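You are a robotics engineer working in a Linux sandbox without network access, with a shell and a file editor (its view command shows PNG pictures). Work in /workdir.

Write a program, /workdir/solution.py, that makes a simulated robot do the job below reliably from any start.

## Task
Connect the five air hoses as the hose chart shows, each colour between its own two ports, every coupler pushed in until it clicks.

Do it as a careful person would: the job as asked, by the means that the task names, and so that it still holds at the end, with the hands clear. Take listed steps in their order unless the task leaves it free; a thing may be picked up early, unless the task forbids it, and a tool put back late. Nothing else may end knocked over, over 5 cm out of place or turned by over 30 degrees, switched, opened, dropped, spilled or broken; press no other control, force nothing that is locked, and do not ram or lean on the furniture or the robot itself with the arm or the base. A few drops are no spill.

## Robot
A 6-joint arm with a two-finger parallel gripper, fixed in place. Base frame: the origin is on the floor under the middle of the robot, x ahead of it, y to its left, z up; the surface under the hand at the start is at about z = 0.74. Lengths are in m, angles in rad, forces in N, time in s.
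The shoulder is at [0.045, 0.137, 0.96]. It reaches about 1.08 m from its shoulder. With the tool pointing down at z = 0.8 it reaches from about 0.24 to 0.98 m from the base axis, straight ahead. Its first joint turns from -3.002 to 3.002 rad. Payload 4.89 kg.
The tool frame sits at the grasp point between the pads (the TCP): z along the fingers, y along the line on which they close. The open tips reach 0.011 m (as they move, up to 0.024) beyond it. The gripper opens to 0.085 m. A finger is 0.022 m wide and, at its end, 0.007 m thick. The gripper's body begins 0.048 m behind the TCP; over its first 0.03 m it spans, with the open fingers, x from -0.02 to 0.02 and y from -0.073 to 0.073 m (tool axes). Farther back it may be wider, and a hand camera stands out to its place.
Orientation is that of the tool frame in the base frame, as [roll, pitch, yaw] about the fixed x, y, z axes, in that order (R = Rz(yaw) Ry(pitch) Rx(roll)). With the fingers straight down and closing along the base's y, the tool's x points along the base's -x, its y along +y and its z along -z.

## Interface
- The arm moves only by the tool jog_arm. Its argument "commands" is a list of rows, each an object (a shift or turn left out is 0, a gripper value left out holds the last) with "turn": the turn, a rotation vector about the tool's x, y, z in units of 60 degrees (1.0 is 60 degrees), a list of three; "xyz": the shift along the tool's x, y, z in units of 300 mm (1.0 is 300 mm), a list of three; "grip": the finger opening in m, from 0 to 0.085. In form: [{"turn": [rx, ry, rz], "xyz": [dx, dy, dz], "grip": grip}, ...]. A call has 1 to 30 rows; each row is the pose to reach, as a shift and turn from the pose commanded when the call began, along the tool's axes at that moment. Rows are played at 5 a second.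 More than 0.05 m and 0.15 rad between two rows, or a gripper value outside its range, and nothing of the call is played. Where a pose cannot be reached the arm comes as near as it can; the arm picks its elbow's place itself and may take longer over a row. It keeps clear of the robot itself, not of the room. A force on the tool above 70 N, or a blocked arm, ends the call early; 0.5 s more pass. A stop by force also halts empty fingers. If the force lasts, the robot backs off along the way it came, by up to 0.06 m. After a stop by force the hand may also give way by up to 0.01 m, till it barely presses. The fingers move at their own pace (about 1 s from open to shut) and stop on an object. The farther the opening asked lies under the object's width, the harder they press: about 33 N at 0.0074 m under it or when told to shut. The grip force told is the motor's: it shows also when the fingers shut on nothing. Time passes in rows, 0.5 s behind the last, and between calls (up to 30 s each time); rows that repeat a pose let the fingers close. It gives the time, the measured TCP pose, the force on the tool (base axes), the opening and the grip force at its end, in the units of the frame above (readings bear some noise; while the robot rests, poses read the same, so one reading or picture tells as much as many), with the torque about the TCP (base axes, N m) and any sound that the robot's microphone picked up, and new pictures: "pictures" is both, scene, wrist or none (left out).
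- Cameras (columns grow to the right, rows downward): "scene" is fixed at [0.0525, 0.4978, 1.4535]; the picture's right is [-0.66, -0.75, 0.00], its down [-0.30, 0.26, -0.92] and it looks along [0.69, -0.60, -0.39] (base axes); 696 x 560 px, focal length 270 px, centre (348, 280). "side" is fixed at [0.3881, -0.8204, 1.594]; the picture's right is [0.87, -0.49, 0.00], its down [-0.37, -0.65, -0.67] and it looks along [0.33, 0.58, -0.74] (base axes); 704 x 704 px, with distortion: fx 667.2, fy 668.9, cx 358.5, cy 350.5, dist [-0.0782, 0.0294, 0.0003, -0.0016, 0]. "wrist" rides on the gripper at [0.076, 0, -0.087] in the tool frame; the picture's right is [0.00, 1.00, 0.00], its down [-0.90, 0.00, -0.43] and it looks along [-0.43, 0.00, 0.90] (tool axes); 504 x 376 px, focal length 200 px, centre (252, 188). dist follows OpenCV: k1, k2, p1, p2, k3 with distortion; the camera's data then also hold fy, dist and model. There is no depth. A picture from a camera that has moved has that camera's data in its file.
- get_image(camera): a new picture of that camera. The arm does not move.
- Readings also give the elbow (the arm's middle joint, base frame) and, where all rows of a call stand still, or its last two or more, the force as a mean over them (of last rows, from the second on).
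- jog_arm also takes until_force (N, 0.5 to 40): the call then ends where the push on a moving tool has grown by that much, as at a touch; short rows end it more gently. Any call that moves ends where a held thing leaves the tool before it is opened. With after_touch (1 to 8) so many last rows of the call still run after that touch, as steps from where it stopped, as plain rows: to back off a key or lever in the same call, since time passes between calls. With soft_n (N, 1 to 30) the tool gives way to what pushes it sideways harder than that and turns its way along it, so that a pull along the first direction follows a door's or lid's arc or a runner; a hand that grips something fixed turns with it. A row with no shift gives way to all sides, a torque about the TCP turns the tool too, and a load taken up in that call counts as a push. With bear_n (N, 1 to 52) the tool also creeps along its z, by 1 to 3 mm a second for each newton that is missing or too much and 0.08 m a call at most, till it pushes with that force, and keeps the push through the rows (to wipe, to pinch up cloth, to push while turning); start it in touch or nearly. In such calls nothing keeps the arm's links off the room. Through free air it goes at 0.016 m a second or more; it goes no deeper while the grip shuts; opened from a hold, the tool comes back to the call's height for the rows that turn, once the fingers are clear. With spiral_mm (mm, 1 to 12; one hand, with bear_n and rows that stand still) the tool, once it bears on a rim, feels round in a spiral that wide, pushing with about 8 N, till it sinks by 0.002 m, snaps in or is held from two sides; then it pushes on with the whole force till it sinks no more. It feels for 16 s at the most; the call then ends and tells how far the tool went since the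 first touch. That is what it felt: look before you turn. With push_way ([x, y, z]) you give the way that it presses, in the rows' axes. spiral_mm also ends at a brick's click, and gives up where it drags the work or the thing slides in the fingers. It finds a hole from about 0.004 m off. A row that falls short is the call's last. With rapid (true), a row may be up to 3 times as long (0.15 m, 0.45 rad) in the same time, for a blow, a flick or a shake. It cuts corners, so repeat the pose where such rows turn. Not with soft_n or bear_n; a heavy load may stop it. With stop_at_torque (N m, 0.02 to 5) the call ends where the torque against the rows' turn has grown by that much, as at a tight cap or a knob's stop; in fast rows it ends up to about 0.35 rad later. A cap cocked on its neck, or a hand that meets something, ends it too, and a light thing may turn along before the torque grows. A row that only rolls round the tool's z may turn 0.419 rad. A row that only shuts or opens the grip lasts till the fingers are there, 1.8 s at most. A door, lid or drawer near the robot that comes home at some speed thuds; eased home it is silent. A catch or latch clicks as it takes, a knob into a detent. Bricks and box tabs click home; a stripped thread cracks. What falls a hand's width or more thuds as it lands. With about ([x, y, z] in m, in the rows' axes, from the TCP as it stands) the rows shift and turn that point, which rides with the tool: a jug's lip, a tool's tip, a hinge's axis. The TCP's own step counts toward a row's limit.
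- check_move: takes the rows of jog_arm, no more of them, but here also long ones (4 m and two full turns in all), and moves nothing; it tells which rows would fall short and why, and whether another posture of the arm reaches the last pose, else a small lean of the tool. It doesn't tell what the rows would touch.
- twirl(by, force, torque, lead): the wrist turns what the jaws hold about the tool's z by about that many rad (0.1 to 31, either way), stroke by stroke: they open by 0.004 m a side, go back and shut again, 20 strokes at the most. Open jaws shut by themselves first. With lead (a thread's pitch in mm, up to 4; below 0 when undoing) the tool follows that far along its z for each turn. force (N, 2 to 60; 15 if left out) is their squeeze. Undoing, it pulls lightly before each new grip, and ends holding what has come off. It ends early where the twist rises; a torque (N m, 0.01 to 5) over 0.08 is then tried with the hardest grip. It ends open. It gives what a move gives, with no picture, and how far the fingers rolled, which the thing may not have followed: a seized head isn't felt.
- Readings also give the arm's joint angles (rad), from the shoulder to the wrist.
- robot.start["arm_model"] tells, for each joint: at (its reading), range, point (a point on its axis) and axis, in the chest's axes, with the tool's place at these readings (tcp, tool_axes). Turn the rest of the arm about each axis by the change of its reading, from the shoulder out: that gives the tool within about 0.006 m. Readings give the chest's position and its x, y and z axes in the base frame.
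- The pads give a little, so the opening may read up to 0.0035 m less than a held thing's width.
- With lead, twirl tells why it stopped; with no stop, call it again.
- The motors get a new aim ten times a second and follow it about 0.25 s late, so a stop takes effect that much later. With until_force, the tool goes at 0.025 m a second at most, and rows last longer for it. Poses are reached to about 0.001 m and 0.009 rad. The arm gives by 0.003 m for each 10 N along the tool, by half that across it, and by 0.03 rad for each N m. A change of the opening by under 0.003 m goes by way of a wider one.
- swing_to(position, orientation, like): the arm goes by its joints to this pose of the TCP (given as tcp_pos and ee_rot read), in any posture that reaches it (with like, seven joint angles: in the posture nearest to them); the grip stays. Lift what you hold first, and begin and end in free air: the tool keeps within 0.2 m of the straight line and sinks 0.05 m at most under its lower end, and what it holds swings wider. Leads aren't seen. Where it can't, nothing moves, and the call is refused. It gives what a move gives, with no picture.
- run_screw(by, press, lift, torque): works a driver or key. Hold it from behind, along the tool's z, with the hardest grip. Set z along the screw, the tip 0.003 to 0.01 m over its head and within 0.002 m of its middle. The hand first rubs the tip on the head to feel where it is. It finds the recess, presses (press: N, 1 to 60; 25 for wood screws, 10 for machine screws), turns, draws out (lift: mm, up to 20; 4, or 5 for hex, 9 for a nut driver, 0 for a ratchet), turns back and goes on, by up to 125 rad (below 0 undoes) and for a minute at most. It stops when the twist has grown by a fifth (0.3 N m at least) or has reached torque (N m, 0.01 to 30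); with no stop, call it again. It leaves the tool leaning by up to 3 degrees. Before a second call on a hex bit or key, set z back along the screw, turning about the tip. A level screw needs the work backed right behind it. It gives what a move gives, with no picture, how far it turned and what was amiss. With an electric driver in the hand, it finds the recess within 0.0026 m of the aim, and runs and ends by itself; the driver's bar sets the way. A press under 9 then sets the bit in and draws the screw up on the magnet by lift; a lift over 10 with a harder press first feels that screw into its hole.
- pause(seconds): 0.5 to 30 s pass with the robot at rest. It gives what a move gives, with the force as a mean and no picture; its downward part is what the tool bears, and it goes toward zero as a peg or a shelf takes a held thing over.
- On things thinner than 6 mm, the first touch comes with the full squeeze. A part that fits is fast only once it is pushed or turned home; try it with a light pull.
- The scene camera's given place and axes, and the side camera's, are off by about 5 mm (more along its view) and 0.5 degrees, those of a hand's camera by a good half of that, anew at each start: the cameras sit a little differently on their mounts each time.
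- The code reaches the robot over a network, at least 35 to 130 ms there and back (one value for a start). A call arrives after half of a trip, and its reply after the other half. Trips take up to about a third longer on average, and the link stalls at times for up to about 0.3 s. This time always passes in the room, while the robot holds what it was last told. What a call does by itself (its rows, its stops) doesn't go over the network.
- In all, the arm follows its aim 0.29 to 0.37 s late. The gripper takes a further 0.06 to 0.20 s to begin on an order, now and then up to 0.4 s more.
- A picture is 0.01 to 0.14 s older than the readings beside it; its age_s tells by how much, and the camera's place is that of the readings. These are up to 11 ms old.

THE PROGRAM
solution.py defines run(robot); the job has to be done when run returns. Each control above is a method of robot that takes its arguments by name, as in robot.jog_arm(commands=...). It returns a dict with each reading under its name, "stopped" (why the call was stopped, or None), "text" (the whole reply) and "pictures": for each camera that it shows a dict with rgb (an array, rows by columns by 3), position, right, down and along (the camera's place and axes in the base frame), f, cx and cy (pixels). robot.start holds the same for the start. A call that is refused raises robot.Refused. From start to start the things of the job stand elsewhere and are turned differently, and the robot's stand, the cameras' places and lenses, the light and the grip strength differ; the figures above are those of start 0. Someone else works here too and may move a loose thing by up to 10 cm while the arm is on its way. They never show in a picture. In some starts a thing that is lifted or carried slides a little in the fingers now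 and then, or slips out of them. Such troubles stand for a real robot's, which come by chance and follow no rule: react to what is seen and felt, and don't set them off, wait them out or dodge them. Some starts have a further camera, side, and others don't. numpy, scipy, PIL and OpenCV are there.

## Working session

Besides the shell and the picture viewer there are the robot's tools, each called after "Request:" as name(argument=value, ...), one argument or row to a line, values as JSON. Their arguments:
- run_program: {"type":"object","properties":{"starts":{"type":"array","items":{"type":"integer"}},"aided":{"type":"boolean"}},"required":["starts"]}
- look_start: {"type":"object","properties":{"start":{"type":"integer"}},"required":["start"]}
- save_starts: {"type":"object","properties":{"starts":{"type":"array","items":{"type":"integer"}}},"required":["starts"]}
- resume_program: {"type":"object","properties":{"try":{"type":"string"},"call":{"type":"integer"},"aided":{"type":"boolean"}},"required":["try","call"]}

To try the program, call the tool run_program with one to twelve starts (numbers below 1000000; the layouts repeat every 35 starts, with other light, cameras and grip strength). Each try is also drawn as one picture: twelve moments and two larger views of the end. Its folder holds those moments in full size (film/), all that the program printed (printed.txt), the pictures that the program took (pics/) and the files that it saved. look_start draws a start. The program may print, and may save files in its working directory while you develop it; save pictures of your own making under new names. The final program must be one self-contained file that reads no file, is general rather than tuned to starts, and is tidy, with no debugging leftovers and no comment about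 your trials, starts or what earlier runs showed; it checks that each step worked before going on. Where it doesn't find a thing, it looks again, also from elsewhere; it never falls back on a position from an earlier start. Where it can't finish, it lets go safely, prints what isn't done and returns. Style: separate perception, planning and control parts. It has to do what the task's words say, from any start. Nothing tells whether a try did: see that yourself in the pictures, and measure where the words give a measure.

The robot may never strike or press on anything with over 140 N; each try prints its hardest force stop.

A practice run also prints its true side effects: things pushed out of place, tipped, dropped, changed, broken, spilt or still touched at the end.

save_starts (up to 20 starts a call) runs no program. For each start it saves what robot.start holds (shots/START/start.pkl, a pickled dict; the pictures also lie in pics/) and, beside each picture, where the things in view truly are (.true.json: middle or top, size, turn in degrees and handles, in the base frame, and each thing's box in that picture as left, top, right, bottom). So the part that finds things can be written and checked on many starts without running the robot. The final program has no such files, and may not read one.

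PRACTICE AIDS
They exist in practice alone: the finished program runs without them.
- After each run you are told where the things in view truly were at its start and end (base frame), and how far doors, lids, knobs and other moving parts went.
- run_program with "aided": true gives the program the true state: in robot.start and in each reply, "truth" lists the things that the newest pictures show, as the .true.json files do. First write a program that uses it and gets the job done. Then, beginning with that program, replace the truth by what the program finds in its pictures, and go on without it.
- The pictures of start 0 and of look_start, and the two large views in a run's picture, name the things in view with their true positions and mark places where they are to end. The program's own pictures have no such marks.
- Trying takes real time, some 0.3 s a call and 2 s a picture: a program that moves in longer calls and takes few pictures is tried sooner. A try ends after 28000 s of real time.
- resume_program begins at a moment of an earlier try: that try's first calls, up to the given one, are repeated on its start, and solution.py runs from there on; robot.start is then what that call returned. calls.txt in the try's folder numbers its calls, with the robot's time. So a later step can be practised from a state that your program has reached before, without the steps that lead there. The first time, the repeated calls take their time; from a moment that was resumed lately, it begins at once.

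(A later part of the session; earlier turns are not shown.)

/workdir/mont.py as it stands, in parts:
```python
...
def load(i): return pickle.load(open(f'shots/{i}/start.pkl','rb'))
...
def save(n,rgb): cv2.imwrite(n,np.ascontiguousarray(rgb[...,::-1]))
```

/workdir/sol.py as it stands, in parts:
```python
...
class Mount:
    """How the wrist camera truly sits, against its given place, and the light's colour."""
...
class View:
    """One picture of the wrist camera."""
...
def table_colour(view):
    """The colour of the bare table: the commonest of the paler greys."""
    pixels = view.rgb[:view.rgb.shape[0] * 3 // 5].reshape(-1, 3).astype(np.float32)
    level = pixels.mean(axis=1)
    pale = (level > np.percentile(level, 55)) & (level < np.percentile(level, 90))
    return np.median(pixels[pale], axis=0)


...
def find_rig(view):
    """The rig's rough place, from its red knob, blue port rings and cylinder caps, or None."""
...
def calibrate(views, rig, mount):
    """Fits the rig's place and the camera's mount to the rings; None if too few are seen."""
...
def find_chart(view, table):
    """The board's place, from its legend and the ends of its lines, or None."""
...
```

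Request:
run_program(
  starts=[1065,1100,1135,1170,1055,1090,1060,1050,1073,1080,1053,1076],
)

```text
start 1065: the program ran to its end; ended at 1191 s after 735 calls; force stops 0; side effects: none; picture: runs/037_start1065/film.png
truly, at the start (base frame, m): blue hose middle [0.593, -0.229, 0.744]; blue coupler middle [0.618, -0.078, 0.747], turned 171.0 degrees; blue coupler middle [0.566, -0.381, 0.747], turned 171.0 degrees; red hose middle [0.849, -0.133, 0.745]; red coupler middle [0.867, 0.073, 0.747], turned 160.0 degrees; red coupler middle [0.868, -0.339, 0.747], turned -159.0 degrees; yellow hose middle [0.808, -0.328, 0.743]; yellow coupler middle [0.895, -0.05, 0.747], turned 152.0 degrees; yellow coupler middle [0.747, -0.614, 0.747], turned 164.0 degrees; green hose middle [0.635, -0.415, 0.744]; green coupler middle [0.624, -0.232, 0.747], turned -177.0 degrees; green coupler middle [0.643, -0.598, 0.747], turned -177.0 degrees; black hose middle [0.899, -0.281, 0.746]; black coupler middle [0.945, -0.089, 0.747], turned -12.0 degrees; black coupler middle [0.846, -0.472, 0.747], turned 165.0 degrees
truly, at the end (base frame, m): blue hose middle [0.736, -0.172, 0.886]; blue coupler middle [0.726, -0.15, 0.805], turned 13.0 degrees; blue coupler middle [0.727, -0.218, 0.805], turned -179.0 degrees; red hose middle [0.758, -0.161, 0.887]; red coupler middle [0.727, -0.04, 0.805], turned 0.0 degrees; red coupler middle [0.727, -0.254, 0.805], turned 136.0 degrees; yellow hose middle [0.719, -0.12, 0.841]; yellow coupler middle [0.727, -0.326, 0.805], turned 46.0 degrees; yellow coupler middle [0.727, 0.07, 0.805], turned 180.0 degrees; green hose middle [0.741, -0.35, 0.896]; green coupler middle [0.727, -0.29, 0.805], turned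 35.0 degrees; green coupler middle [0.727, -0.435, 0.805], turned -178.0 degrees; black hose middle [0.763, -0.452, 0.89]; black coupler middle [0.727, -0.545, 0.805], turned 2.0 degrees; black coupler middle [0.727, -0.362, 0.805], turned -180.0 degrees

start 1100: the program ran to its end; ended at 1212 s after 771 calls; force stops 0; side effects: none; picture: runs/037_start1100/film.png
truly, at the start (base frame, m): blue hose middle [0.593, -0.229, 0.744]; blue coupler middle [0.618, -0.078, 0.747], turned 171.0 degrees; blue coupler middle [0.566, -0.381, 0.747], turned 171.0 degrees; red hose middle [0.849, -0.133, 0.745]; red coupler middle [0.867, 0.073, 0.747], turned 160.0 degrees; red coupler middle [0.868, -0.339, 0.747], turned -159.0 degrees; yellow hose middle [0.808, -0.328, 0.743]; yellow coupler middle [0.895, -0.05, 0.747], turned 152.0 degrees; yellow coupler middle [0.747, -0.614, 0.747], turned 164.0 degrees; green hose middle [0.635, -0.415, 0.744]; green coupler middle [0.624, -0.232, 0.747], turned -177.0 degrees; green coupler middle [0.643, -0.598, 0.747], turned -177.0 degrees; black hose middle [0.899, -0.281, 0.746]; black coupler middle [0.945, -0.089, 0.747], turned -12.0 degrees; black coupler middle [0.846, -0.472, 0.747], turned 165.0 degrees
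truly, at the end (base frame, m): blue hose middle [0.744, -0.17, 0.883]; blue coupler middle [0.726, -0.15, 0.805], turned 31.0 degrees; blue coupler middle [0.727, -0.218, 0.805], turned -180.0 degrees; red hose middle [0.744, -0.158, 0.898]; red coupler middle [0.727, -0.04, 0.805], turned -1.0 degrees; red coupler middle [0.726, -0.254, 0.805], turned 138.0 degrees; yellow hose middle [0.718, -0.129, 0.844]; yellow coupler middle [0.727, -0.326, 0.805], turned 44.0 degrees; yellow coupler middle [0.727, 0.07, 0.805], turned 90.0 degrees; green hose middle [0.742, -0.35, 0.895]; green coupler middle [0.727, -0.29, 0.805], turned 40.0 degrees; green coupler middle [0.727, -0.435, 0.805], turned 179.0 degrees; black hose middle [0.758, -0.448, 0.892]; black coupler middle [0.726, -0.545, 0.805], turned -1.0 degrees; black coupler middle [0.726, -0.362, 0.805], turned 178.0 degrees

start 1135: the program ran to its end; ended at 1700 s after 1026 calls; force stops 0; side effects: none; picture: runs/037_start1135/film.png
truly, at the start (base frame, m): blue hose middle [0.593, -0.229, 0.744]; blue coupler middle [0.618, -0.078, 0.747], turned 171.0 degrees; blue coupler middle [0.566, -0.381, 0.747], turned 171.0 degrees; red hose middle [0.849, -0.133, 0.745]; red coupler middle [0.867, 0.073, 0.747], turned 160.0 degrees; red coupler middle [0.868, -0.339, 0.747], turned -159.0 degrees; yellow hose middle [0.808, -0.328, 0.743]; yellow coupler middle [0.895, -0.049, 0.747], turned 152.0 degrees; yellow coupler middle [0.747, -0.614, 0.747], turned 164.0 degrees; green hose middle [0.635, -0.415, 0.744]; green coupler middle [0.624, -0.232, 0.747], turned -177.0 degrees; green coupler middle [0.643, -0.598, 0.747], turned -177.0 degrees; black hose middle [0.899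, -0.281, 0.746]; black coupler middle [0.945, -0.089, 0.747], turned -12.0 degrees; black coupler middle [0.846, -0.472, 0.747], turned 165.0 degrees
truly, at the end (base frame, m): blue hose middle [0.735, -0.171, 0.886]; blue coupler middle [0.726, -0.15, 0.805], turned 45.0 degrees; blue coupler middle [0.727, -0.218, 0.805], turned -180.0 degrees; red hose middle [0.762, -0.161, 0.882]; red coupler middle [0.727, -0.04, 0.805], turned 0.0 degrees; red coupler middle [0.727, -0.254, 0.805], turned 135.0 degrees; yellow hose middle [0.742, -0.108, 0.876]; yellow coupler middle [0.727, -0.326, 0.805], turned 46.0 degrees; yellow coupler middle [0.727, 0.07, 0.805], turned -177.0 degrees; green hose middle [0.735, -0.351, 0.897]; green coupler middle [0.727, -0.29, 0.805], turned 74.0 degrees; green coupler middle [0.727, -0.435, 0.805], turned -179.0 degrees; black hose middle [0.741, -0.463, 0.899]; black coupler middle [0.727, -0.362, 0.805], turned 134.0 degrees; black coupler middle [0.726, -0.545, 0.805], turned 0.0 degrees
Not done: the hose chart is not back in its place.

start 1170: the program ran to its end; ended at 1236 s after 744 calls; force stops 0; side effects: none; picture: runs/037_start1170/film.png
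truly, at the start (base frame, m): blue hose middle [0.593, -0.229, 0.744]; blue coupler middle [0.618, -0.078, 0.747], turned 171.0 degrees; blue coupler middle [0.566, -0.381, 0.747], turned 171.0 degrees; red hose middle [0.849, -0.133, 0.745]; red coupler middle [0.867, 0.073, 0.747], turned 160.0 degrees; red coupler middle [0.868, -0.339, 0.747], turned -159.0 degrees; yellow hose middle [0.808, -0.328, 0.743]; yellow coupler middle [0.895, -0.049, 0.747], turned 152.0 degrees; yellow coupler middle [0.747, -0.614, 0.747], turned 164.0 degrees; green hose middle [0.635, -0.415, 0.744]; green coupler middle [0.624, -0.232, 0.747], turned -177.0 degrees; green coupler middle [0.643, -0.598, 0.747], turned -177.0 degrees; black hose middle [0.899, -0.281, 0.746]; black coupler middle [0.945, -0.089, 0.747], turned -12.0 degrees; black coupler middle [0.846, -0.472, 0.747], turned 165.0 degrees
truly, at the end (base frame, m): blue hose middle [0.736, -0.171, 0.886]; blue coupler middle [0.726, -0.15, 0.805], turned 48.0 degrees; blue coupler middle [0.727, -0.218, 0.805], turned -179.0 degrees; red hose middle [0.756, -0.161, 0.888]; red coupler middle [0.727, -0.04, 0.805], turned -5.0 degrees; red coupler middle [0.727, -0.254, 0.805], turned 136.0 degrees; yellow hose middle [0.718, -0.119, 0.843]; yellow coupler middle [0.727, -0.326, 0.805], turned 46.0 degrees; yellow coupler middle [0.727, 0.07, 0.805], turned -179.0 degrees; green hose middle [0.738, -0.35, 0.896]; green coupler middle [0.727, -0.29, 0.805], turned 43.0 degrees; green coupler middle [0.727, -0.435, 0.805], turned -179.0 degrees; black hose middle [0.761, -0.452, 0.891]; black coupler middle [0.727, -0.545, 0.805], turned -39.0 degrees; black coupler middle [0.727, -0.362, 0.805], turned -180.0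 degrees

start 1055: the program ran to its end; ended at 1262 s after 784 calls; force stops 0; side effects: none; picture: runs/037_start1055/film.png
truly, at the start (base frame, m): blue hose middle [0.626, -0.177, 0.744]; blue coupler middle [0.597, -0.026, 0.747], turned -169.0 degrees; blue coupler middle [0.654, -0.328, 0.747], turned -169.0 degrees; red hose middle [0.821, -0.088, 0.745]; red coupler middle [0.854, 0.117, 0.747], turned 165.0 degrees; red coupler middle [0.785, -0.294, 0.748], turned -101.0 degrees; yellow hose middle [0.803, -0.155, 0.743]; yellow coupler middle [0.809, 0.138, 0.747], turned 175.0 degrees; yellow coupler middle [0.795, -0.449, 0.747], turned 174.0 degrees; green hose middle [0.6, -0.357, 0.744]; green coupler middle [0.549, -0.181, 0.747], turned -164.0 degrees; green coupler middle [0.65, -0.534, 0.747], turned -164.0 degrees; black hose middle [0.932, -0.187, 0.746]; black coupler middle [0.885, 0.005, 0.747], turned 178.0 degrees; black coupler middle [0.992, -0.374, 0.748], turned -76.0 degrees
truly, at the end (base frame, m): blue hose middle [0.736, -0.12, 0.886]; blue coupler middle [0.726, -0.1, 0.805], turned 45.0 degrees; blue coupler middle [0.727, -0.168, 0.805], turned -179.0 degrees; red hose middle [0.756, -0.11, 0.889]; red coupler middle [0.727, 0.01, 0.805], turned 1.0 degrees; red coupler middle [0.727, -0.204, 0.805], turned 137.0 degrees; yellow hose middle [0.73, -0.072, 0.861]; yellow coupler middle [0.727, -0.276, 0.805], turned 1.0 degrees; yellow coupler middle [0.727, 0.12, 0.805], turned 179.0 degrees; green hose middle [0.739, -0.299, 0.896]; green coupler middle [0.727, -0.24, 0.805], turned 58.0 degrees; green coupler middle [0.727, -0.385, 0.805], turned -179.0 degrees; black hose middle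 [0.741, -0.403, 0.9]; black coupler middle [0.726, -0.312, 0.805], turned 0.0 degrees; black coupler middle [0.727, -0.495, 0.805], turned -135.0 degrees

start 1090: the program ran to its end; ended at 1255 s after 773 calls; force stops 0; side effects: none; picture: runs/037_start1090/film.png
truly, at the start (base frame, m): blue hose middle [0.626, -0.177, 0.744]; blue coupler middle [0.597, -0.026, 0.747], turned -169.0 degrees; blue coupler middle [0.654, -0.328, 0.747], turned -169.0 degrees; red hose middle [0.821, -0.088, 0.745]; red coupler middle [0.854, 0.117, 0.747], turned 165.0 degrees; red coupler middle [0.785, -0.294, 0.748], turned -101.0 degrees; yellow hose middle [0.803, -0.155, 0.743]; yellow coupler middle [0.809, 0.138, 0.747], turned 175.0 degrees; yellow coupler middle [0.795, -0.449, 0.747], turned 174.0 degrees; green hose middle [0.6, -0.357, 0.744]; green coupler middle [0.549, -0.181, 0.747], turned -164.0 degrees; green coupler middle [0.65, -0.534, 0.747], turned -164.0 degrees; black hose middle [0.932, -0.187, 0.746]; black coupler middle [0.885, 0.005, 0.747], turned 178.0 degrees; black coupler middle [0.992, -0.374, 0.748], turned -76.0 degrees
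truly, at the end (base frame, m): blue hose middle [0.738, -0.142, 0.887]; blue coupler middle [0.726, -0.1, 0.805], turned 0.0 degrees; blue coupler middle [0.727, -0.168, 0.805], turned 134.0 degrees; red hose middle [0.758, -0.108, 0.89]; red coupler middle [0.727, 0.01, 0.805], turned -1.0 degrees; red coupler middle [0.727, -0.204, 0.805], turned 136.0 degrees; yellow hose middle [0.736, -0.065, 0.87]; yellow coupler middle [0.726, -0.276, 0.805], turned 0.0 degrees; yellow coupler middle [0.727, 0.12, 0.805], turned 179.0 degrees; green hose middle [0.744, -0.321, 0.895]; green coupler middle [0.727, -0.24, 0.805], turned 0.0 degrees; green coupler middle [0.727, -0.385, 0.805], turned 139.0 degrees; black hose middle [0.917, -0.163, 0.747]; black coupler middle [0.861, 0.023, 0.747], turned 12.0 degrees; black coupler middle [1.025, -0.316, 0.748], turned -131.0 degrees
Not done: the black hose is not connected to VALVE 4.
Not done: the black hose is not connected to LIFT B.

start 1060: the program ran to its end; ended at 1384 s after 846 calls; force stops 0; side effects: none; picture: runs/037_start1060/film.png
truly, at the start (base frame, m): blue hose middle [0.679, -0.136, 0.744]; blue coupler middle [0.633, 0.01, 0.747], turned -162.0 degrees; blue coupler middle [0.72, -0.284, 0.747], turned -166.0 degrees; red hose middle [0.943, -0.129, 0.747]; red coupler middle [0.89, 0.072, 0.747], turned -168.0 degrees; red coupler middle [1.038, -0.311, 0.748], turned 37.0 degrees; yellow hose middle [0.928, -0.207, 0.743]; yellow coupler middle [0.987, 0.079, 0.747], turned 166.0 degrees; yellow coupler middle [0.887, -0.497, 0.747], turned 174.0 degrees; green hose middle [0.722, -0.361, 0.744]; green coupler middle [0.737, -0.179, 0.747], turned 178.0 degrees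; green coupler middle [0.729, -0.543, 0.747], turned -167.0 degrees; black hose middle [0.849, -0.247, 0.744]; black coupler middle [0.873, -0.051, 0.747], turned 163.0 degrees; black coupler middle [0.851, -0.445, 0.747], turned -178.0 degrees
truly, at the end (base frame, m): blue hose middle [0.788, -0.093, 0.887]; blue coupler middle [0.776, -0.05, 0.805], turned 0.0 degrees; blue coupler middle [0.777, -0.118, 0.805], turned 140.0 degrees; red hose middle [0.783, -0.053, 0.903]; red coupler middle [0.777, 0.06, 0.805], turned -89.0 degrees; red coupler middle [0.777, -0.154, 0.805], turned -92.0 degrees; yellow hose middle [0.784, -0.012, 0.913]; yellow coupler middle [0.777, -0.226, 0.805], turned -43.0 degrees; yellow coupler middle [0.777, 0.17, 0.805], turned -91.0 degrees; green hose middle [0.791, -0.25, 0.897]; green coupler middle [0.777, -0.19, 0.806], turned 65.0 degrees; green coupler middle [0.777, -0.335, 0.805], turned -180.0 degrees; black hose middle [0.799, -0.341, 0.896]; black coupler middle [0.777, -0.262, 0.805], turned 45.0 degrees; black coupler middle [0.777, -0.445, 0.805], turned -180.0 degrees

start 1050: the program ran to its end; ended at 1027 s after 623 calls; force stops 0; side effects: none; picture: runs/037_start1050/film.png
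truly, at the start (base frame, m): blue hose middle [0.662, -0.122, 0.744]; blue coupler middle [0.646, 0.031, 0.747], turned -174.0 degrees; blue coupler middle [0.677, -0.275, 0.747], turned -174.0 degrees; red hose middle [0.88, -0.179, 0.743]; red coupler middle [0.919, 0.026, 0.747], turned 165.0 degrees; red coupler middle [0.845, -0.384, 0.747], turned 169.0 degrees; yellow hose middle [0.828, -0.218, 0.743]; yellow coupler middle [0.833, 0.075, 0.747], turned 177.0 degrees; yellow coupler middle [0.82, -0.512, 0.747], turned 177.0 degrees; green hose middle [0.592, -0.261, 0.744]; green coupler middle [0.553, -0.082, 0.747], turned -168.0 degrees; green coupler middle [0.628, -0.441, 0.747], turned -168.0 degrees; black hose middle [0.887, -0.42, 0.743]; black coupler middle [0.9, -0.222, 0.747], turned 174.0 degrees; black coupler middle [0.872, -0.618, 0.747], turned 175.0 degrees
truly, at the end (base frame, m): blue hose middle [0.736, -0.194, 0.887]; blue coupler middle [0.726, -0.15, 0.805], turned -2.0 degrees; blue coupler middle [0.727, -0.218, 0.805], turned 119.0 degrees; red hose middle [0.749, -0.159, 0.897]; red coupler middle [0.727, -0.04, 0.805], turned 0.0 degrees; red coupler middle [0.727, -0.254, 0.805], turned 136.0 degrees; yellow hose middle [0.704, -0.128, 0.806]; yellow coupler middle [0.727, -0.326, 0.805], turned 1.0 degrees; yellow coupler middle [0.727, 0.07, 0.805], turned -135.0 degrees; green hose middle [0.739, -0.351, 0.896]; green coupler middle [0.727, -0.29, 0.805], turned 43.0 degrees; green coupler middle [0.727, -0.435, 0.805], turned -180.0 degrees; black hose middle [0.744, -0.463, 0.899]; black coupler middle [0.727, -0.362, 0.805], turned -1.0 degrees; black coupler middle [0.726, -0.545, 0.806], turned 136.0 degrees

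start 1073: the program ran to its end; ended at 1056 s after 639 calls; force stops 0; side effects: none; picture: runs/037_start1073/film.png
truly, at the start (base frame, m): blue hose middle [0.509, -0.104, 0.744]; blue coupler middle [0.496, 0.049, 0.747], turned -175.0 degrees; blue coupler middle [0.52, -0.258, 0.747], turned -175.0 degrees; red hose middle [0.737, -0.168, 0.746]; red coupler middle [0.765, 0.029, 0.747], turned 161.0 degrees; red coupler middle [0.815, -0.346, 0.747], turned 45.0 degrees; yellow hose middle [0.679, -0.265, 0.743]; yellow coupler middle [0.656, 0.028, 0.747], turned -178.0 degrees; yellow coupler middle [0.699, -0.558, 0.747], turned -177.0 degrees; green hose middle [0.476, -0.259, 0.744]; green coupler middle [0.442, -0.079, 0.747], turned -170.0 degrees; green coupler middle [0.507, -0.44, 0.747], turned -170.0 degrees; black hose middle [0.763, -0.308, 0.746]; black coupler middle [0.783, -0.11, 0.747], turned 176.0 degrees; black coupler middle [0.741, -0.505, 0.747], turned 168.0 degrees
truly, at the end (base frame, m): blue hose middle [0.596, -0.137, 0.884]; blue coupler middle [0.576, -0.1, 0.805], turned -2.0 degrees; blue coupler middle [0.577, -0.168, 0.805], turned -170.0 degrees; red hose middle [0.607, -0.101, 0.895]; red coupler middle [0.577, 0.01, 0.805], turned -45.0 degrees; red coupler middle [0.577, -0.204, 0.805], turned -167.0 degrees; yellow hose middle [0.579, -0.074, 0.874]; yellow coupler middle [0.577, -0.276, 0.805], turned 0.0 degrees; yellow coupler middle [0.577, 0.12, 0.805], turned 137.0 degrees; green hose middle [0.598, -0.303, 0.894]; green coupler middle [0.577, -0.24, 0.805], turned 41.0 degrees; green coupler middle [0.577, -0.385, 0.805], turned -178.0 degrees; black hose middle [0.601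, -0.414, 0.896]; black coupler middle [0.577, -0.312, 0.805], turned -1.0 degrees; black coupler middle [0.577, -0.495, 0.805], turned 134.0 degrees

start 1080: the program ran to its end; ended at 1097 s after 660 calls; force stops 0; side effects: none; picture: runs/037_start1080/film.png
truly, at the start (base frame, m): blue hose middle [0.566, -0.12, 0.744]; blue coupler middle [0.539, 0.031, 0.747], turned -169.0 degrees; blue coupler middle [0.593, -0.271, 0.747], turned -169.0 degrees; red hose middle [0.817, -0.133, 0.743]; red coupler middle [0.814, 0.076, 0.747], turned 174.0 degrees; red coupler middle [0.831, -0.341, 0.747], turned -179.0 degrees; yellow hose middle [0.766, -0.267, 0.746]; yellow coupler middle [0.76, 0.022, 0.747], turned 177.0 degrees; yellow coupler middle [0.834, -0.549, 0.747], turned 16.0 degrees; green hose middle [0.616, -0.226, 0.744]; green coupler middle [0.618, -0.043, 0.747], turned 179.0 degrees; green coupler middle [0.612, -0.41, 0.747], turned 179.0 degrees; black hose middle [0.757, -0.334, 0.754]; black coupler middle [0.687, -0.163, 0.803], turned 125.0 degrees; black coupler middle [0.791, -0.527, 0.747], turned -87.0 degrees
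truly, at the end (base frame, m): blue hose middle [0.685, -0.092, 0.887]; blue coupler middle [0.676, -0.05, 0.805], turned 1.0 degrees; blue coupler middle [0.676, -0.118, 0.805], turned 139.0 degrees; red hose middle [0.705, -0.056, 0.894]; red coupler middle [0.677, 0.06, 0.805], turned -1.0 degrees; red coupler middle [0.677, -0.154, 0.805], turned 139.0 degrees; yellow hose middle [0.685, -0.009, 0.876]; yellow coupler middle [0.677, -0.226, 0.805], turned -44.0 degrees; yellow coupler middle [0.677, 0.17, 0.805], turned -90.0 degrees; green hose middle [0.691, -0.25, 0.896]; green coupler middle [0.677, -0.19, 0.805], turned 41.0 degrees; green coupler middle [0.676, -0.335, 0.805], turned -179.0 degrees; black hose middle [0.702, -0.34, 0.895]; black coupler middle [0.677, -0.262, 0.805], turned 36.0 degrees; black coupler middle [0.677, -0.445, 0.805], turned -179.0 degrees

start 1053: the program ran to its end; ended at 1006 s after 631 calls; force stops 0; side effects: none; picture: runs/037_start1053/film.png
truly, at the start (base frame, m): blue hose middle [0.551, -0.11, 0.744]; blue coupler middle [0.534, 0.042, 0.747], turned -173.0 degrees; blue coupler middle [0.567, -0.263, 0.747], turned -173.0 degrees; red hose middle [0.779, -0.178, 0.746]; red coupler middle [0.792, 0.028, 0.747], turned 162.0 degrees; red coupler middle [0.825, -0.375, 0.748], turned -64.0 degrees; yellow hose middle [0.716, -0.213, 0.744]; yellow coupler middle [0.68, 0.077, 0.747], turned -178.0 degrees; yellow coupler middle [0.806, -0.487, 0.747], turned -113.0 degrees; green hose middle [0.488, -0.369, 0.744]; green coupler middle [0.454, -0.189, 0.747], turned -170.0 degrees; green coupler middle [0.519, -0.55, 0.747], turned -170.0 degrees; black hose middle [0.744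, -0.407, 0.743]; black coupler middle [0.787, -0.214, 0.747], turned 84.0 degrees; black coupler middle [0.706, -0.602, 0.747], turned 166.0 degrees
truly, at the end (base frame, m): blue hose middle [0.641, -0.192, 0.887]; blue coupler middle [0.626, -0.15, 0.805], turned 0.0 degrees; blue coupler middle [0.627, -0.218, 0.806], turned 148.0 degrees; red hose middle [0.658, -0.151, 0.893]; red coupler middle [0.627, -0.04, 0.805], turned 0.0 degrees; red coupler middle [0.627, -0.254, 0.805], turned 142.0 degrees; yellow hose middle [0.646, -0.111, 0.91]; yellow coupler middle [0.627, -0.326, 0.805], turned 2.0 degrees; yellow coupler middle [0.627, 0.07, 0.805], turned -179.0 degrees; green hose middle [0.645, -0.351, 0.895]; green coupler middle [0.627, -0.29, 0.805], turned 41.0 degrees; green coupler middle [0.627, -0.435, 0.805], turned -179.0 degrees; black hose middle [0.668, -0.453, 0.886]; black coupler middle [0.627, -0.545, 0.805], turned 16.0 degrees; black coupler middle [0.627, -0.362, 0.805], turned 179.0 degrees

start 1076: the program ran to its end; ended at 1003 s after 607 calls; force stops 0; side effects: none; picture: runs/037_start1076/film.png
truly, at the start (base frame, m): blue hose middle [0.516, -0.175, 0.745]; blue coupler middle [0.484, -0.025, 0.747], turned -171.0 degrees; blue coupler middle [0.547, -0.326, 0.748], turned -79.0 degrees; red hose middle [0.784, -0.086, 0.745]; red coupler middle [0.838, 0.115, 0.748], turned -17.0 degrees; red coupler middle [0.743, -0.289, 0.748], turned 171.0 degrees; yellow hose middle [0.733, -0.269, 0.744]; yellow coupler middle [0.786, 0.019, 0.748], turned -135.0 degrees; yellow coupler middle [0.666, -0.554, 0.747], turned 164.0 degrees; green hose middle [0.531, -0.29, 0.744]; green coupler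 middle [0.568, -0.11, 0.747], turned 167.0 degrees; green coupler middle [0.492, -0.469, 0.747], turned 167.0 degrees; black hose middle [0.825, -0.259, 0.743]; black coupler middle [0.846, -0.061, 0.747], turned 172.0 degrees; black coupler middle [0.802, -0.456, 0.747], turned 172.0 degrees
truly, at the end (base frame, m): blue hose middle [0.646, -0.137, 0.885]; blue coupler middle [0.626, -0.1, 0.805], turned 0.0 degrees; blue coupler middle [0.627, -0.168, 0.805], turned 180.0 degrees; red hose middle [0.66, -0.103, 0.892]; red coupler middle [0.627, 0.01, 0.805], turned -1.0 degrees; red coupler middle [0.626, -0.204, 0.805], turned 150.0 degrees; yellow hose middle [0.621, -0.091, 0.855]; yellow coupler middle [0.627, 0.12, 0.805], turned 89.0 degrees; yellow coupler middle [0.627, -0.276, 0.805], turned 45.0 degrees; green hose middle [0.638, -0.301, 0.896]; green coupler middle [0.627, -0.24, 0.805], turned 41.0 degrees; green coupler middle [0.627, -0.385, 0.805], turned 180.0 degrees; black hose middle [0.642, -0.414, 0.899]; black coupler middle [0.627, -0.312, 0.805], turned 1.0 degrees; black coupler middle [0.626, -0.495, 0.805], turned 135.0 degrees
```

```bash
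cd /workdir && cp -r src src_037 && cat > cm.py <<'EOF'
import json,glob,sys,numpy as np,cv2,pickle,os
import sol as S
from PIL import Image
def view(f,m):
    p=json.load(open(f[:-4]+'.json')); p['rgb']=np.array(Image.open(f).convert('RGB'))
    return S.View(p,None,0.05,m)
def num(f): return int(f.split('/')[-1].split('_')[0])
def base(d):
    fs=sorted(glob.glob(d+'/pics/*_wrist.png'),key=num)
    m=S.Mount(); V=[view(f,m) for f in fs]
    for v,f in zip(V,fs): v.n=num(f)
    m.white=S.table_colour(V[1]); rough=S.find_rig(V[1]); n=len(S.CALIBRATION_VIEWS)
    rig=S.calibrate(V[2:2+n],rough,m); home=S.find_chart(V[2+n],rig.table)
    return V,rig,home,V[2+n]
if __name__=='__main__':
  for d in sys.argv[1:]:
    V,rig,home,v0=base(d); out=[]
    for v in V:
        if np.linalg.norm(v.given.p-v0.given.p)<0.01 and v.given.R[:,2]@v0.given.R[:,2]>0.99:
            c=S.find_chart(v,rig.table)
            out.append(f'{v.n}:'+('%.0fmm/%.0f'%(1e3*np.linalg.norm(c.middle-home.middle),np.degrees(c.yaw-home.yaw)) if c else 'none'))
    print(d,*out)
EOF
python3 cm.py runs/037_start{1065,1100,1135,1170,1055,1090,1060}
```

```text
runs/037_start1065 25:0mm/0 73:0mm/0 112:0mm/0 147:87mm/-13 184:125mm/-25 211:41mm/-7 237:17mm/-2
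runs/037_start1100 25:0mm/0 73:0mm/0 112:1mm/0 149:116mm/-20 185:152mm/-30 212:124mm/-27 238:40mm/-9 264:13mm/-4
runs/037_start1135 25:0mm/0 71:0mm/0 110:0mm/-0 147:76mm/-12 184:113mm/-24 220:108mm/-26 246:101mm/-25 272:101mm/-25 297:101mm/-25 323:101mm/-25 348:101mm/-25 374:101mm/-25 399:101mm/-25 424:101mm/-25 449:101mm/-25 474:100mm/-25 499:101mm/-25 524:100mm/-25
runs/037_start1170 25:0mm/0 74:0mm/0 113:0mm/-0 151:78mm/-11 188:121mm/-24 214:39mm/-6 240:16mm/-1
runs/037_start1055 25:0mm/0 65:2mm/-1 104:0mm/0 141:21mm/-1 178:37mm/-4 214:112mm/20 241:26mm/-3 267:24mm/-2 292:8mm/-2
runs/037_start1090 25:0mm/0 64:1mm/-0 103:2mm/-0 139:22mm/-2 174:48mm/-5 210:108mm/4 236:54mm/-11 262:39mm/-5 288:17mm/-4 310:15mm/-5 333:15mm/-5
runs/037_start1060 25:0mm/0 67:1mm/-0 96:21mm/-4 135:83mm/16 162:10mm/-1 198:9mm/-0
```

View /workdir/runs/037_start1135/film.png

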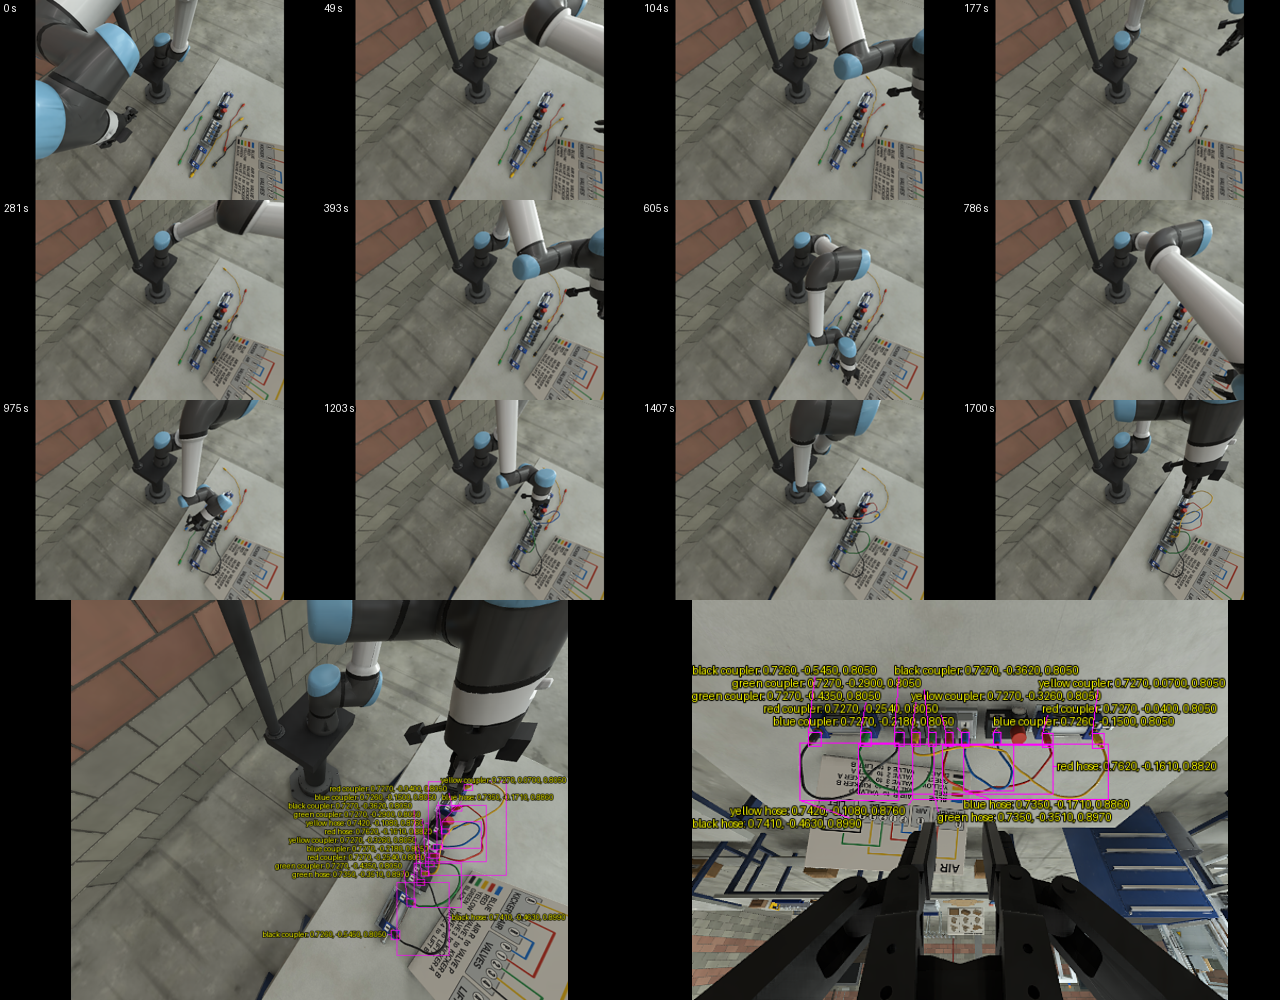

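View /workdir/runs/037_start1090/film.png

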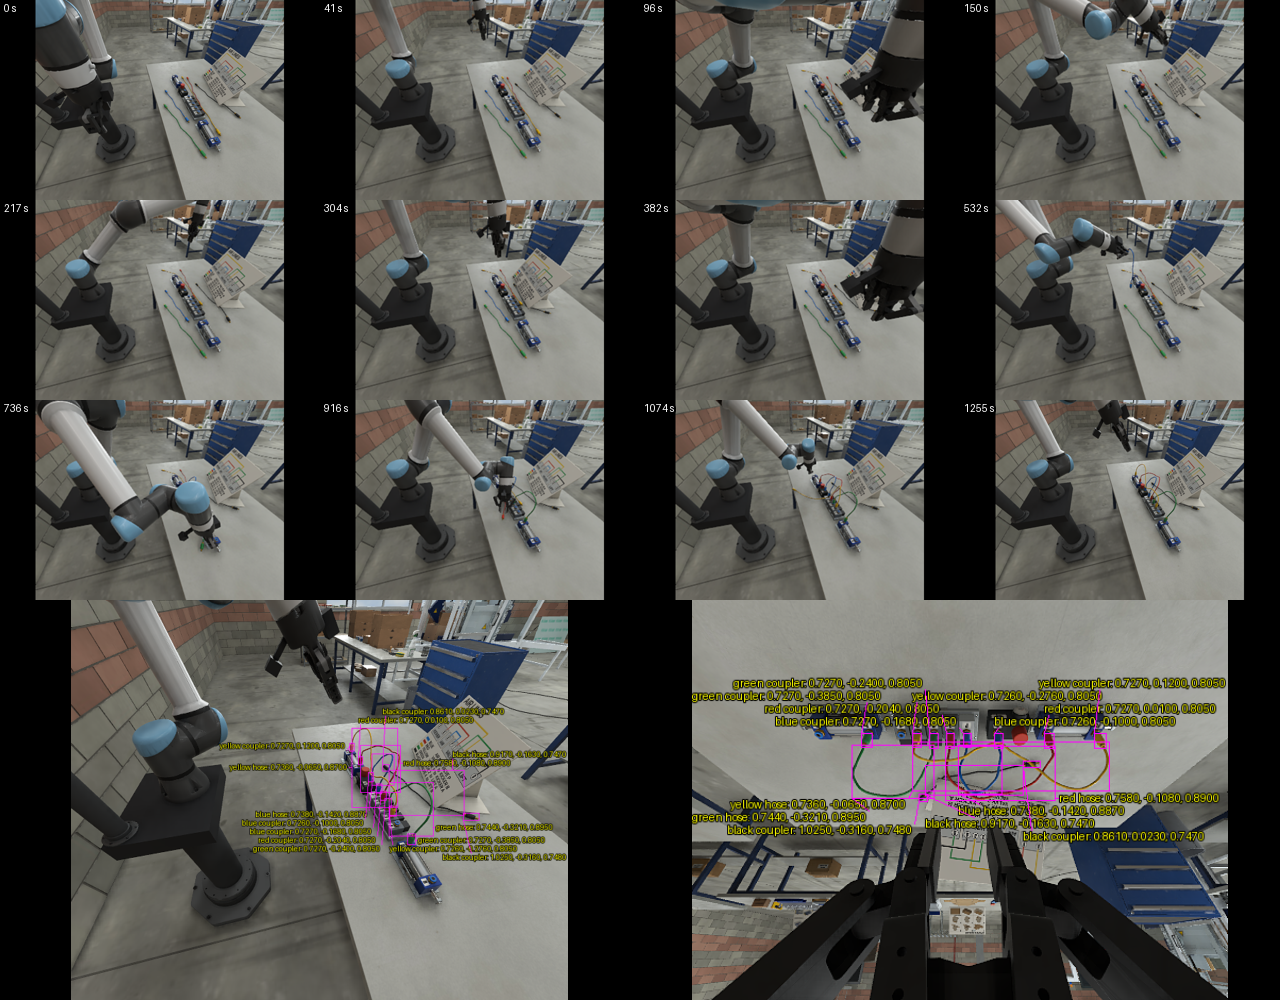

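```bash
cd /workdir && awk '$1>=240 && $1<=300' runs/037_start1135/calls.txt | grep -v "pause\|get_image" | tr '\n' ';'; echo; ls runs/037_start1135/pics | grep png | sed 's/_wrist.png//' | tr '\n' ' ' | cut -c1-500; echo; ls runs/037_start1090/pics | grep png | sed 's/_wrist.png//' | tr '\n' ' ' | cut -c1-500; cat > pv.py <<'EOF'
import sys,glob
from PIL import Image, ImageDraw
# pv.py COLS RUN:n,n,...   (wrist pictures, turned upright)
cols=int(sys.argv[1]); ims=[]
for a in sys.argv[2:]:
    r,ns=a.split(':'); d=sorted(glob.glob(f'runs/*_start{r}'))[-1]
    for n in ns.split(','):
        im=Image.open(f'{d}/pics/{int(n):03d}_wrist.png').convert('RGB').rotate(180); ImageDraw.Draw(im).text((5,5),f'{r}:{n}',fill=(255,0,255)); ims.append(im)
o=Image.new('RGB',(504*cols,376*-(-len(ims)//cols)))
for i,im in enumerate(ims): o.paste(im,(504*(i%cols),376*(i//cols)))
o.save('v/a.png')
EOF
sed -n 455,528p solution.py; sed -n 856,945p solution.py
```

```text
240 401.3 s jog_arm;243 405.2 s jog_arm;246 408.5 s jog_arm;249 413.1 s jog_arm;252 416.6 s jog_arm;255 421.9 s jog_arm;256 424.7 s jog_arm;257 425.8 s jog_arm;258 429.2 s jog_arm;261 433.6 s jog_arm;264 437.5 s jog_arm;267 441.4 s jog_arm;270 444.9 s jog_arm;273 449.6 s jog_arm;276 453.3 s jog_arm;279 458.0 s jog_arm;280 460.7 s jog_arm;281 462.8 s jog_arm;282 466.2 s jog_arm;285 471.3 s jog_arm;288 476.4 s jog_arm;291 480.4 s jog_arm;294 483.7 s jog_arm;297 487.6 s jog_arm;300 492.0 s jog_arm;
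000_scene.png 000_side.png 000 003 007 011 014 018 022 025 029 033 037 040 044 048 052 071 075 078 082 085 089 092 096 1010 1026 1029 1032 1035 1038 1046 1079 1082 1085 1088 110 113 116 120 123 126 130 133 147 150 154 157 160 164 167 170 184 187 190 193 197 200 203 206 220 223 226 230 233 236 239 246 249 252 256 259 262 265 272 275 278 281 284 288 291 297 300 304 307 310 313 316 323 326 329 332 335 339 342 348 351 355 358 361 364 367 374 377 380 383 386 389 392 399 402 405 408 411 414 417 424 42

000_scene.png 000_side.png 000 003 007 011 014 018 022 025 029 032 036 039 043 046 050 064 068 071 075 078 082 085 089 103 106 109 113 116 119 123 126 139 143 146 149 153 156 159 163 174 177 181 184 187 190 194 197 210 213 217 220 223 226 229 236 240 243 246 249 252 256 262 266 269 272 275 278 282 288 291 295 298 301 304 307 310 314 317 320 323 326 329 333 336 339 342 345 348 351 355 358 361 364 367 381 398 401 404 407 411 421 443 446 449 452 455 458 462 465 468 471 474 486 501 504 508 511 514 5


def table_ink(views, grid):
    """By the median of the views: the share of the light that things on the table take away; inf if hidden."""
    inks = []
    for view in views:
        image, pixels = view.rgb.astype(np.float32) + 2, view.project(grid)
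        bare = cv2.morphologyEx(cv2.blur(image, (3, 3)), cv2.MORPH_CLOSE, np.ones((17, 17), np.uint8))
        inks.append(np.where(sample(view.plain, pixels)[..., None] > 0.9, sample(1 - image / bare, pixels), np.inf))
    inks = np.sort(inks, axis=0)
    count = np.isfinite(inks).sum(axis=0, keepdims=True)
    middles = [np.take_along_axis(inks, index, axis=0)[0] for index in ((count - 1) // 2, count // 2)]
    return np.where(count[0] > 1, np.mean(middles, axis=0), np.inf)


def lying_hoses(views, rig):
    """For each colour, the points of the table that its hose covers.

    Pieces are joined across hidden stretches as far as it takes to make up the hose's length.
    """
    (u_low, u_high), (v_low, v_high), _ = TABLE_TOP
    u, v = np.meshgrid(np.arange(u_low + 0.015, u_high - 0.015, CELL), np.arange(v_low + 0.015, v_high - 0.1, CELL))
    grid = rig.to_base(np.stack([u, v, np.full_like(u, HOSE_RADIUS)], axis=-1))
    ink, around = table_ink(views, grid), np.ones((3, 3), bool)
    gap = np.minimum(rig.distance(grid), box_distance(rig.to_rig(grid), [ROW]))
    not_bare = ndimage.binary_dilation(ink.max(axis=-1) > 0.15, around) & (gap > 0.003)
    ink[np.isinf(ink)] = 0
    kind, black = (ink @ HUES.T).argmax(axis=-1), (ink @ INKS.T).argmax(axis=-1) == COLOURS.index("black")
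    kind[black] = COLOURS.index("black")
    kind[(ink.max(axis=-1) < np.where(black, 0.38, 0.24)) | (gap < np.where(black, 0.01, 0.006))] = -1
    joinings = (1e-4, 25, not_bare), (1e-4, 90, not_bare), (2e-5, 60, not_bare), (1e-4, 60, None)
    covered = {}
    for i, colour in enumerate(COLOURS):
        core = (kind == i) & ~ndimage.binary_dilation((kind >= 0) & (kind != i), iterations=2)
        pieces = ndimage.label(ndimage.binary_dilation(core, around, 5, kind == i), around)[0]
        area = np.bincount(pieces[core], minlength=pieces.max() + 1) * CELL ** 2
        choices = []
        for least, reach, through in joinings:
            hose = (pieces > 0) & (area[pieces] > least)
            groups = ndimage.label(ndimage.binary_dilation(hose, around, reach, through), around)[0]
            choices.append(grid[hose & (groups == np.bincount(groups[hose], minlength=1).argmax())])
        covered[colour] = min(choices, key=lambda points: max(abs(shortfall(colour, centre_line(points))), 0.025))
    return covered


def centre_line(points):
    """The line from end to end through a hose's points, or None if they are too few."""
    if len(points) < 100:
        return None
    tree = cKDTree(points)
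    nodes = np.array([points[near].mean(axis=0) for near in tree.query_ball_point(points[::3], 0.008)])
    gaps = np.linalg.norm(nodes[:, None] - nodes, axis=-1) + 1e-6
    links, end = gaps * np.sqrt(1 + gaps / 0.01), 0
    for _ in range(2):
        far, before = csgraph.dijkstra(links, indices=end, return_predecessors=True)
        end = far.argmax()
    path = [end]
    while before[path[-1]] >= 0:
        path.append(before[path[-1]])
    run = np.r_[0, np.cumsum(np.linalg.norm(np.diff(nodes[path], axis=0), axis=1))]
    line = np.array([np.interp(np.arange(0, run[-1], LINE_STEP), run, column) for column in nodes[path].T]).T
    return line if len(line) > 16 else None


def shortfall(colour, line):
    """By how much a traced line is shorter than the hose with its couplers."""
    return 1.0 if line is None else HOSE_LENGTH[colour] + 0.082 - LINE_STEP * len(line)


def begins_with_coupler(line, points):
    girth = cKDTree(points).query_ball_point(line, 0.012, return_length=True)
    return girth[4] > 1.15 * np.median(girth)


class Scene:
    """What is known of the table: the solid things, the hoses and which ports are taken."""

    def __init__(self, rig, chart, wiring):
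        self.rig, self.chart, self.chart_at_first, self.wiring = rig, chart, chart, wiring
        self.seated, self.clouds = set(), {colour: np.zeros((0, 3)) for colour in COLOURS}
        self.tried, self.lying_ends, self.caught = {colour: [] for colour in COLOURS}, {}, {}
        self.chart_handled = 0

    def times_tried(self, colour, place):
        """How often the hose has been gripped or laid down at that place before."""
        return sum(np.linalg.norm(place - other) < 0.02 for other in self.tried[colour])

    def ends_in(self, colour):
        return [port for port in self.wiring[colour] if port in self.seated]

    def ends_out(self, colour):
        return [port for port in self.wiring[colour] if port not in self.seated]

    def seated_coupler(self, colour, port, lift=0.0):
        return Coupler(colour, self.rig.ports[port] + (lift - SEATED_DEPTH) * UP, -UP, 1.0)

    def nut(self, port):
        return self.rig.ports[port] + (NUT_END - SEATED_DEPTH) * UP

    def is_behind_row(self, points):
        return np.median(self.rig.to_rig(points)[..., 1]) > -0.02

    def is_far_in(self, points):
        """Whether the points lie behind the row, with none out past its end."""
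        return self.is_behind_row(points) and self.rig.to_rig(points)[..., 0].min() > -0.12

    def note_line(self, colour, line, points):
        """A hose that runs in under a corner of the chart counts as caught on that side until it is seen clear."""
        self.clouds[colour], self.lying_ends[colour] = np.r_[points, line], line[[3, -4]]
        gaps, offsets = self.chart.distance(line), line - self.chart.foot
        if gaps.min() > (0.008 if shortfall(colour, line) < 0.035 else 0.02):
            self.caught.pop(colour, None)
        elif gaps.min() < 0.008 and (offsets @ self.chart.back).max() > 0.012 and not self.chart_handled:
            self.caught[colour] = np.sign(offsets[gaps.argmin()] @ self.chart.right)

    def is_chart_astray(self):
        now, home = self.chart, self.chart_at_first
        return np.linalg.norm(now.middle - home.middle) > 0.05 or abs(now.yaw - home.yaw) > np.radians(30)

    def distance(self, points):
        """The distance to the nearest solid thing."""
        posts = [PORTS[port][:, None] + [[-0.008, 0.008], [-0.008, 0.008], [0, 0.033]] for port in self.seated]
        return np.min([self.rig.distance(points), self.chart.distance(points),
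                       box_distance(self.rig.to_rig(points), posts)], axis=0)

    def wall_distance(self, points):
        """The distance to the room that hoses rising from their ports may take up."""
        walls = [PORTS[port][:, None] + [[-0.015, 0.015], [-0.015, 0.015], [0, 0.08]] for port in self.seated]
        for colour in COLOURS:
            if not self.ends_out(colour):
                (first, last), length = PORTS[list(self.wiring[colour]), 0], HOSE_LENGTH[colour]
                rise = np.sqrt(max(2 * (length / np.pi) ** 2 - (last - first) ** 2 / 4, 0))
                sway = 0.015 + 0.7 * max(length - 0.4, 0)
                walls.append(np.array([(first - 0.025, last + 0.025), (-sway, sway + 0.06), (0.06, 0.115 + rise)]))
        return np.minimum(box_distance(self.rig.to_rig(points), walls), 1.0)

    def coupler_distance(self, point, without):
        """The distance to the nearest coupler of another loose hose."""
        others = [ends for colour, ends in self.lying_ends.items() if colour != without and not self.ends_in(colour)]
        return np.min(np.linalg.norm(np.reshape(others, (-1, 3)) - point, axis=1), initial=1.0)

    def half_arch(self, port, spot):
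        """About where a hose runs from its seated end down to a spot on the table."""
        share = np.linspace(0, 1, 80)[:, None]
        rise = 0.07 * np.sin(np.pi * share) * (1 - share / 2)
        return self.nut(port) + (spot - self.nut(port)) * share ** 1.5 + rise * UP

    def hoses(self, without=None):
        """A search tree of the points of all unfinished hoses but one."""
        parts = [self.clouds[colour] for colour in COLOURS if colour != without and self.ends_out(colour)]
        points = np.concatenate([np.full((1, 3), 9.0)] + parts)
        return cKDTree(points[self.rig.distance(points) > 0.008])


Grasp = namedtuple("Grasp", "cost pose opening way_in")
Lay = namedtuple("Lay", "cost port out spot landing swings")
Tow = namedtuple("Tow", "cost colour point radius pose path")
Gaps = namedtuple("Gaps", "solid wall hose")

TRAVEL_OPENING, HOLD_OPENING, RELEASE_OPENING, PUSH_OPENING = 0.028, 0.015, 0.024, 0.002
SLANTS = np.radians([50, 60, 40, 32])
ROLL_COSTS = {HOSE_RADIUS: ((0, 0), (0.08, 0.32), (0.12, 2.0)),
              BODY_RADIUS: ((0, 0), (0.08, 0.32), (0.16, 0.64), (0.28, 1.12))}
```

```bash
cd /workdir && python3 pv.py 3 1135:220,288,291 1090:333,345,351 && python3 -c "
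from PIL import Image
import glob
o=Image.new('RGB',(1280,600))
for i,k in enumerate((5,6)):
    im=Image.open(sorted(glob.glob('runs/037_start1135/film/*'))[k]).crop((330,210,530,398)).resize((640,600),Image.LANCZOS); o.paste(im,(640*i,0))
o.save('v/b.png')"
```

```text
(no output)
```

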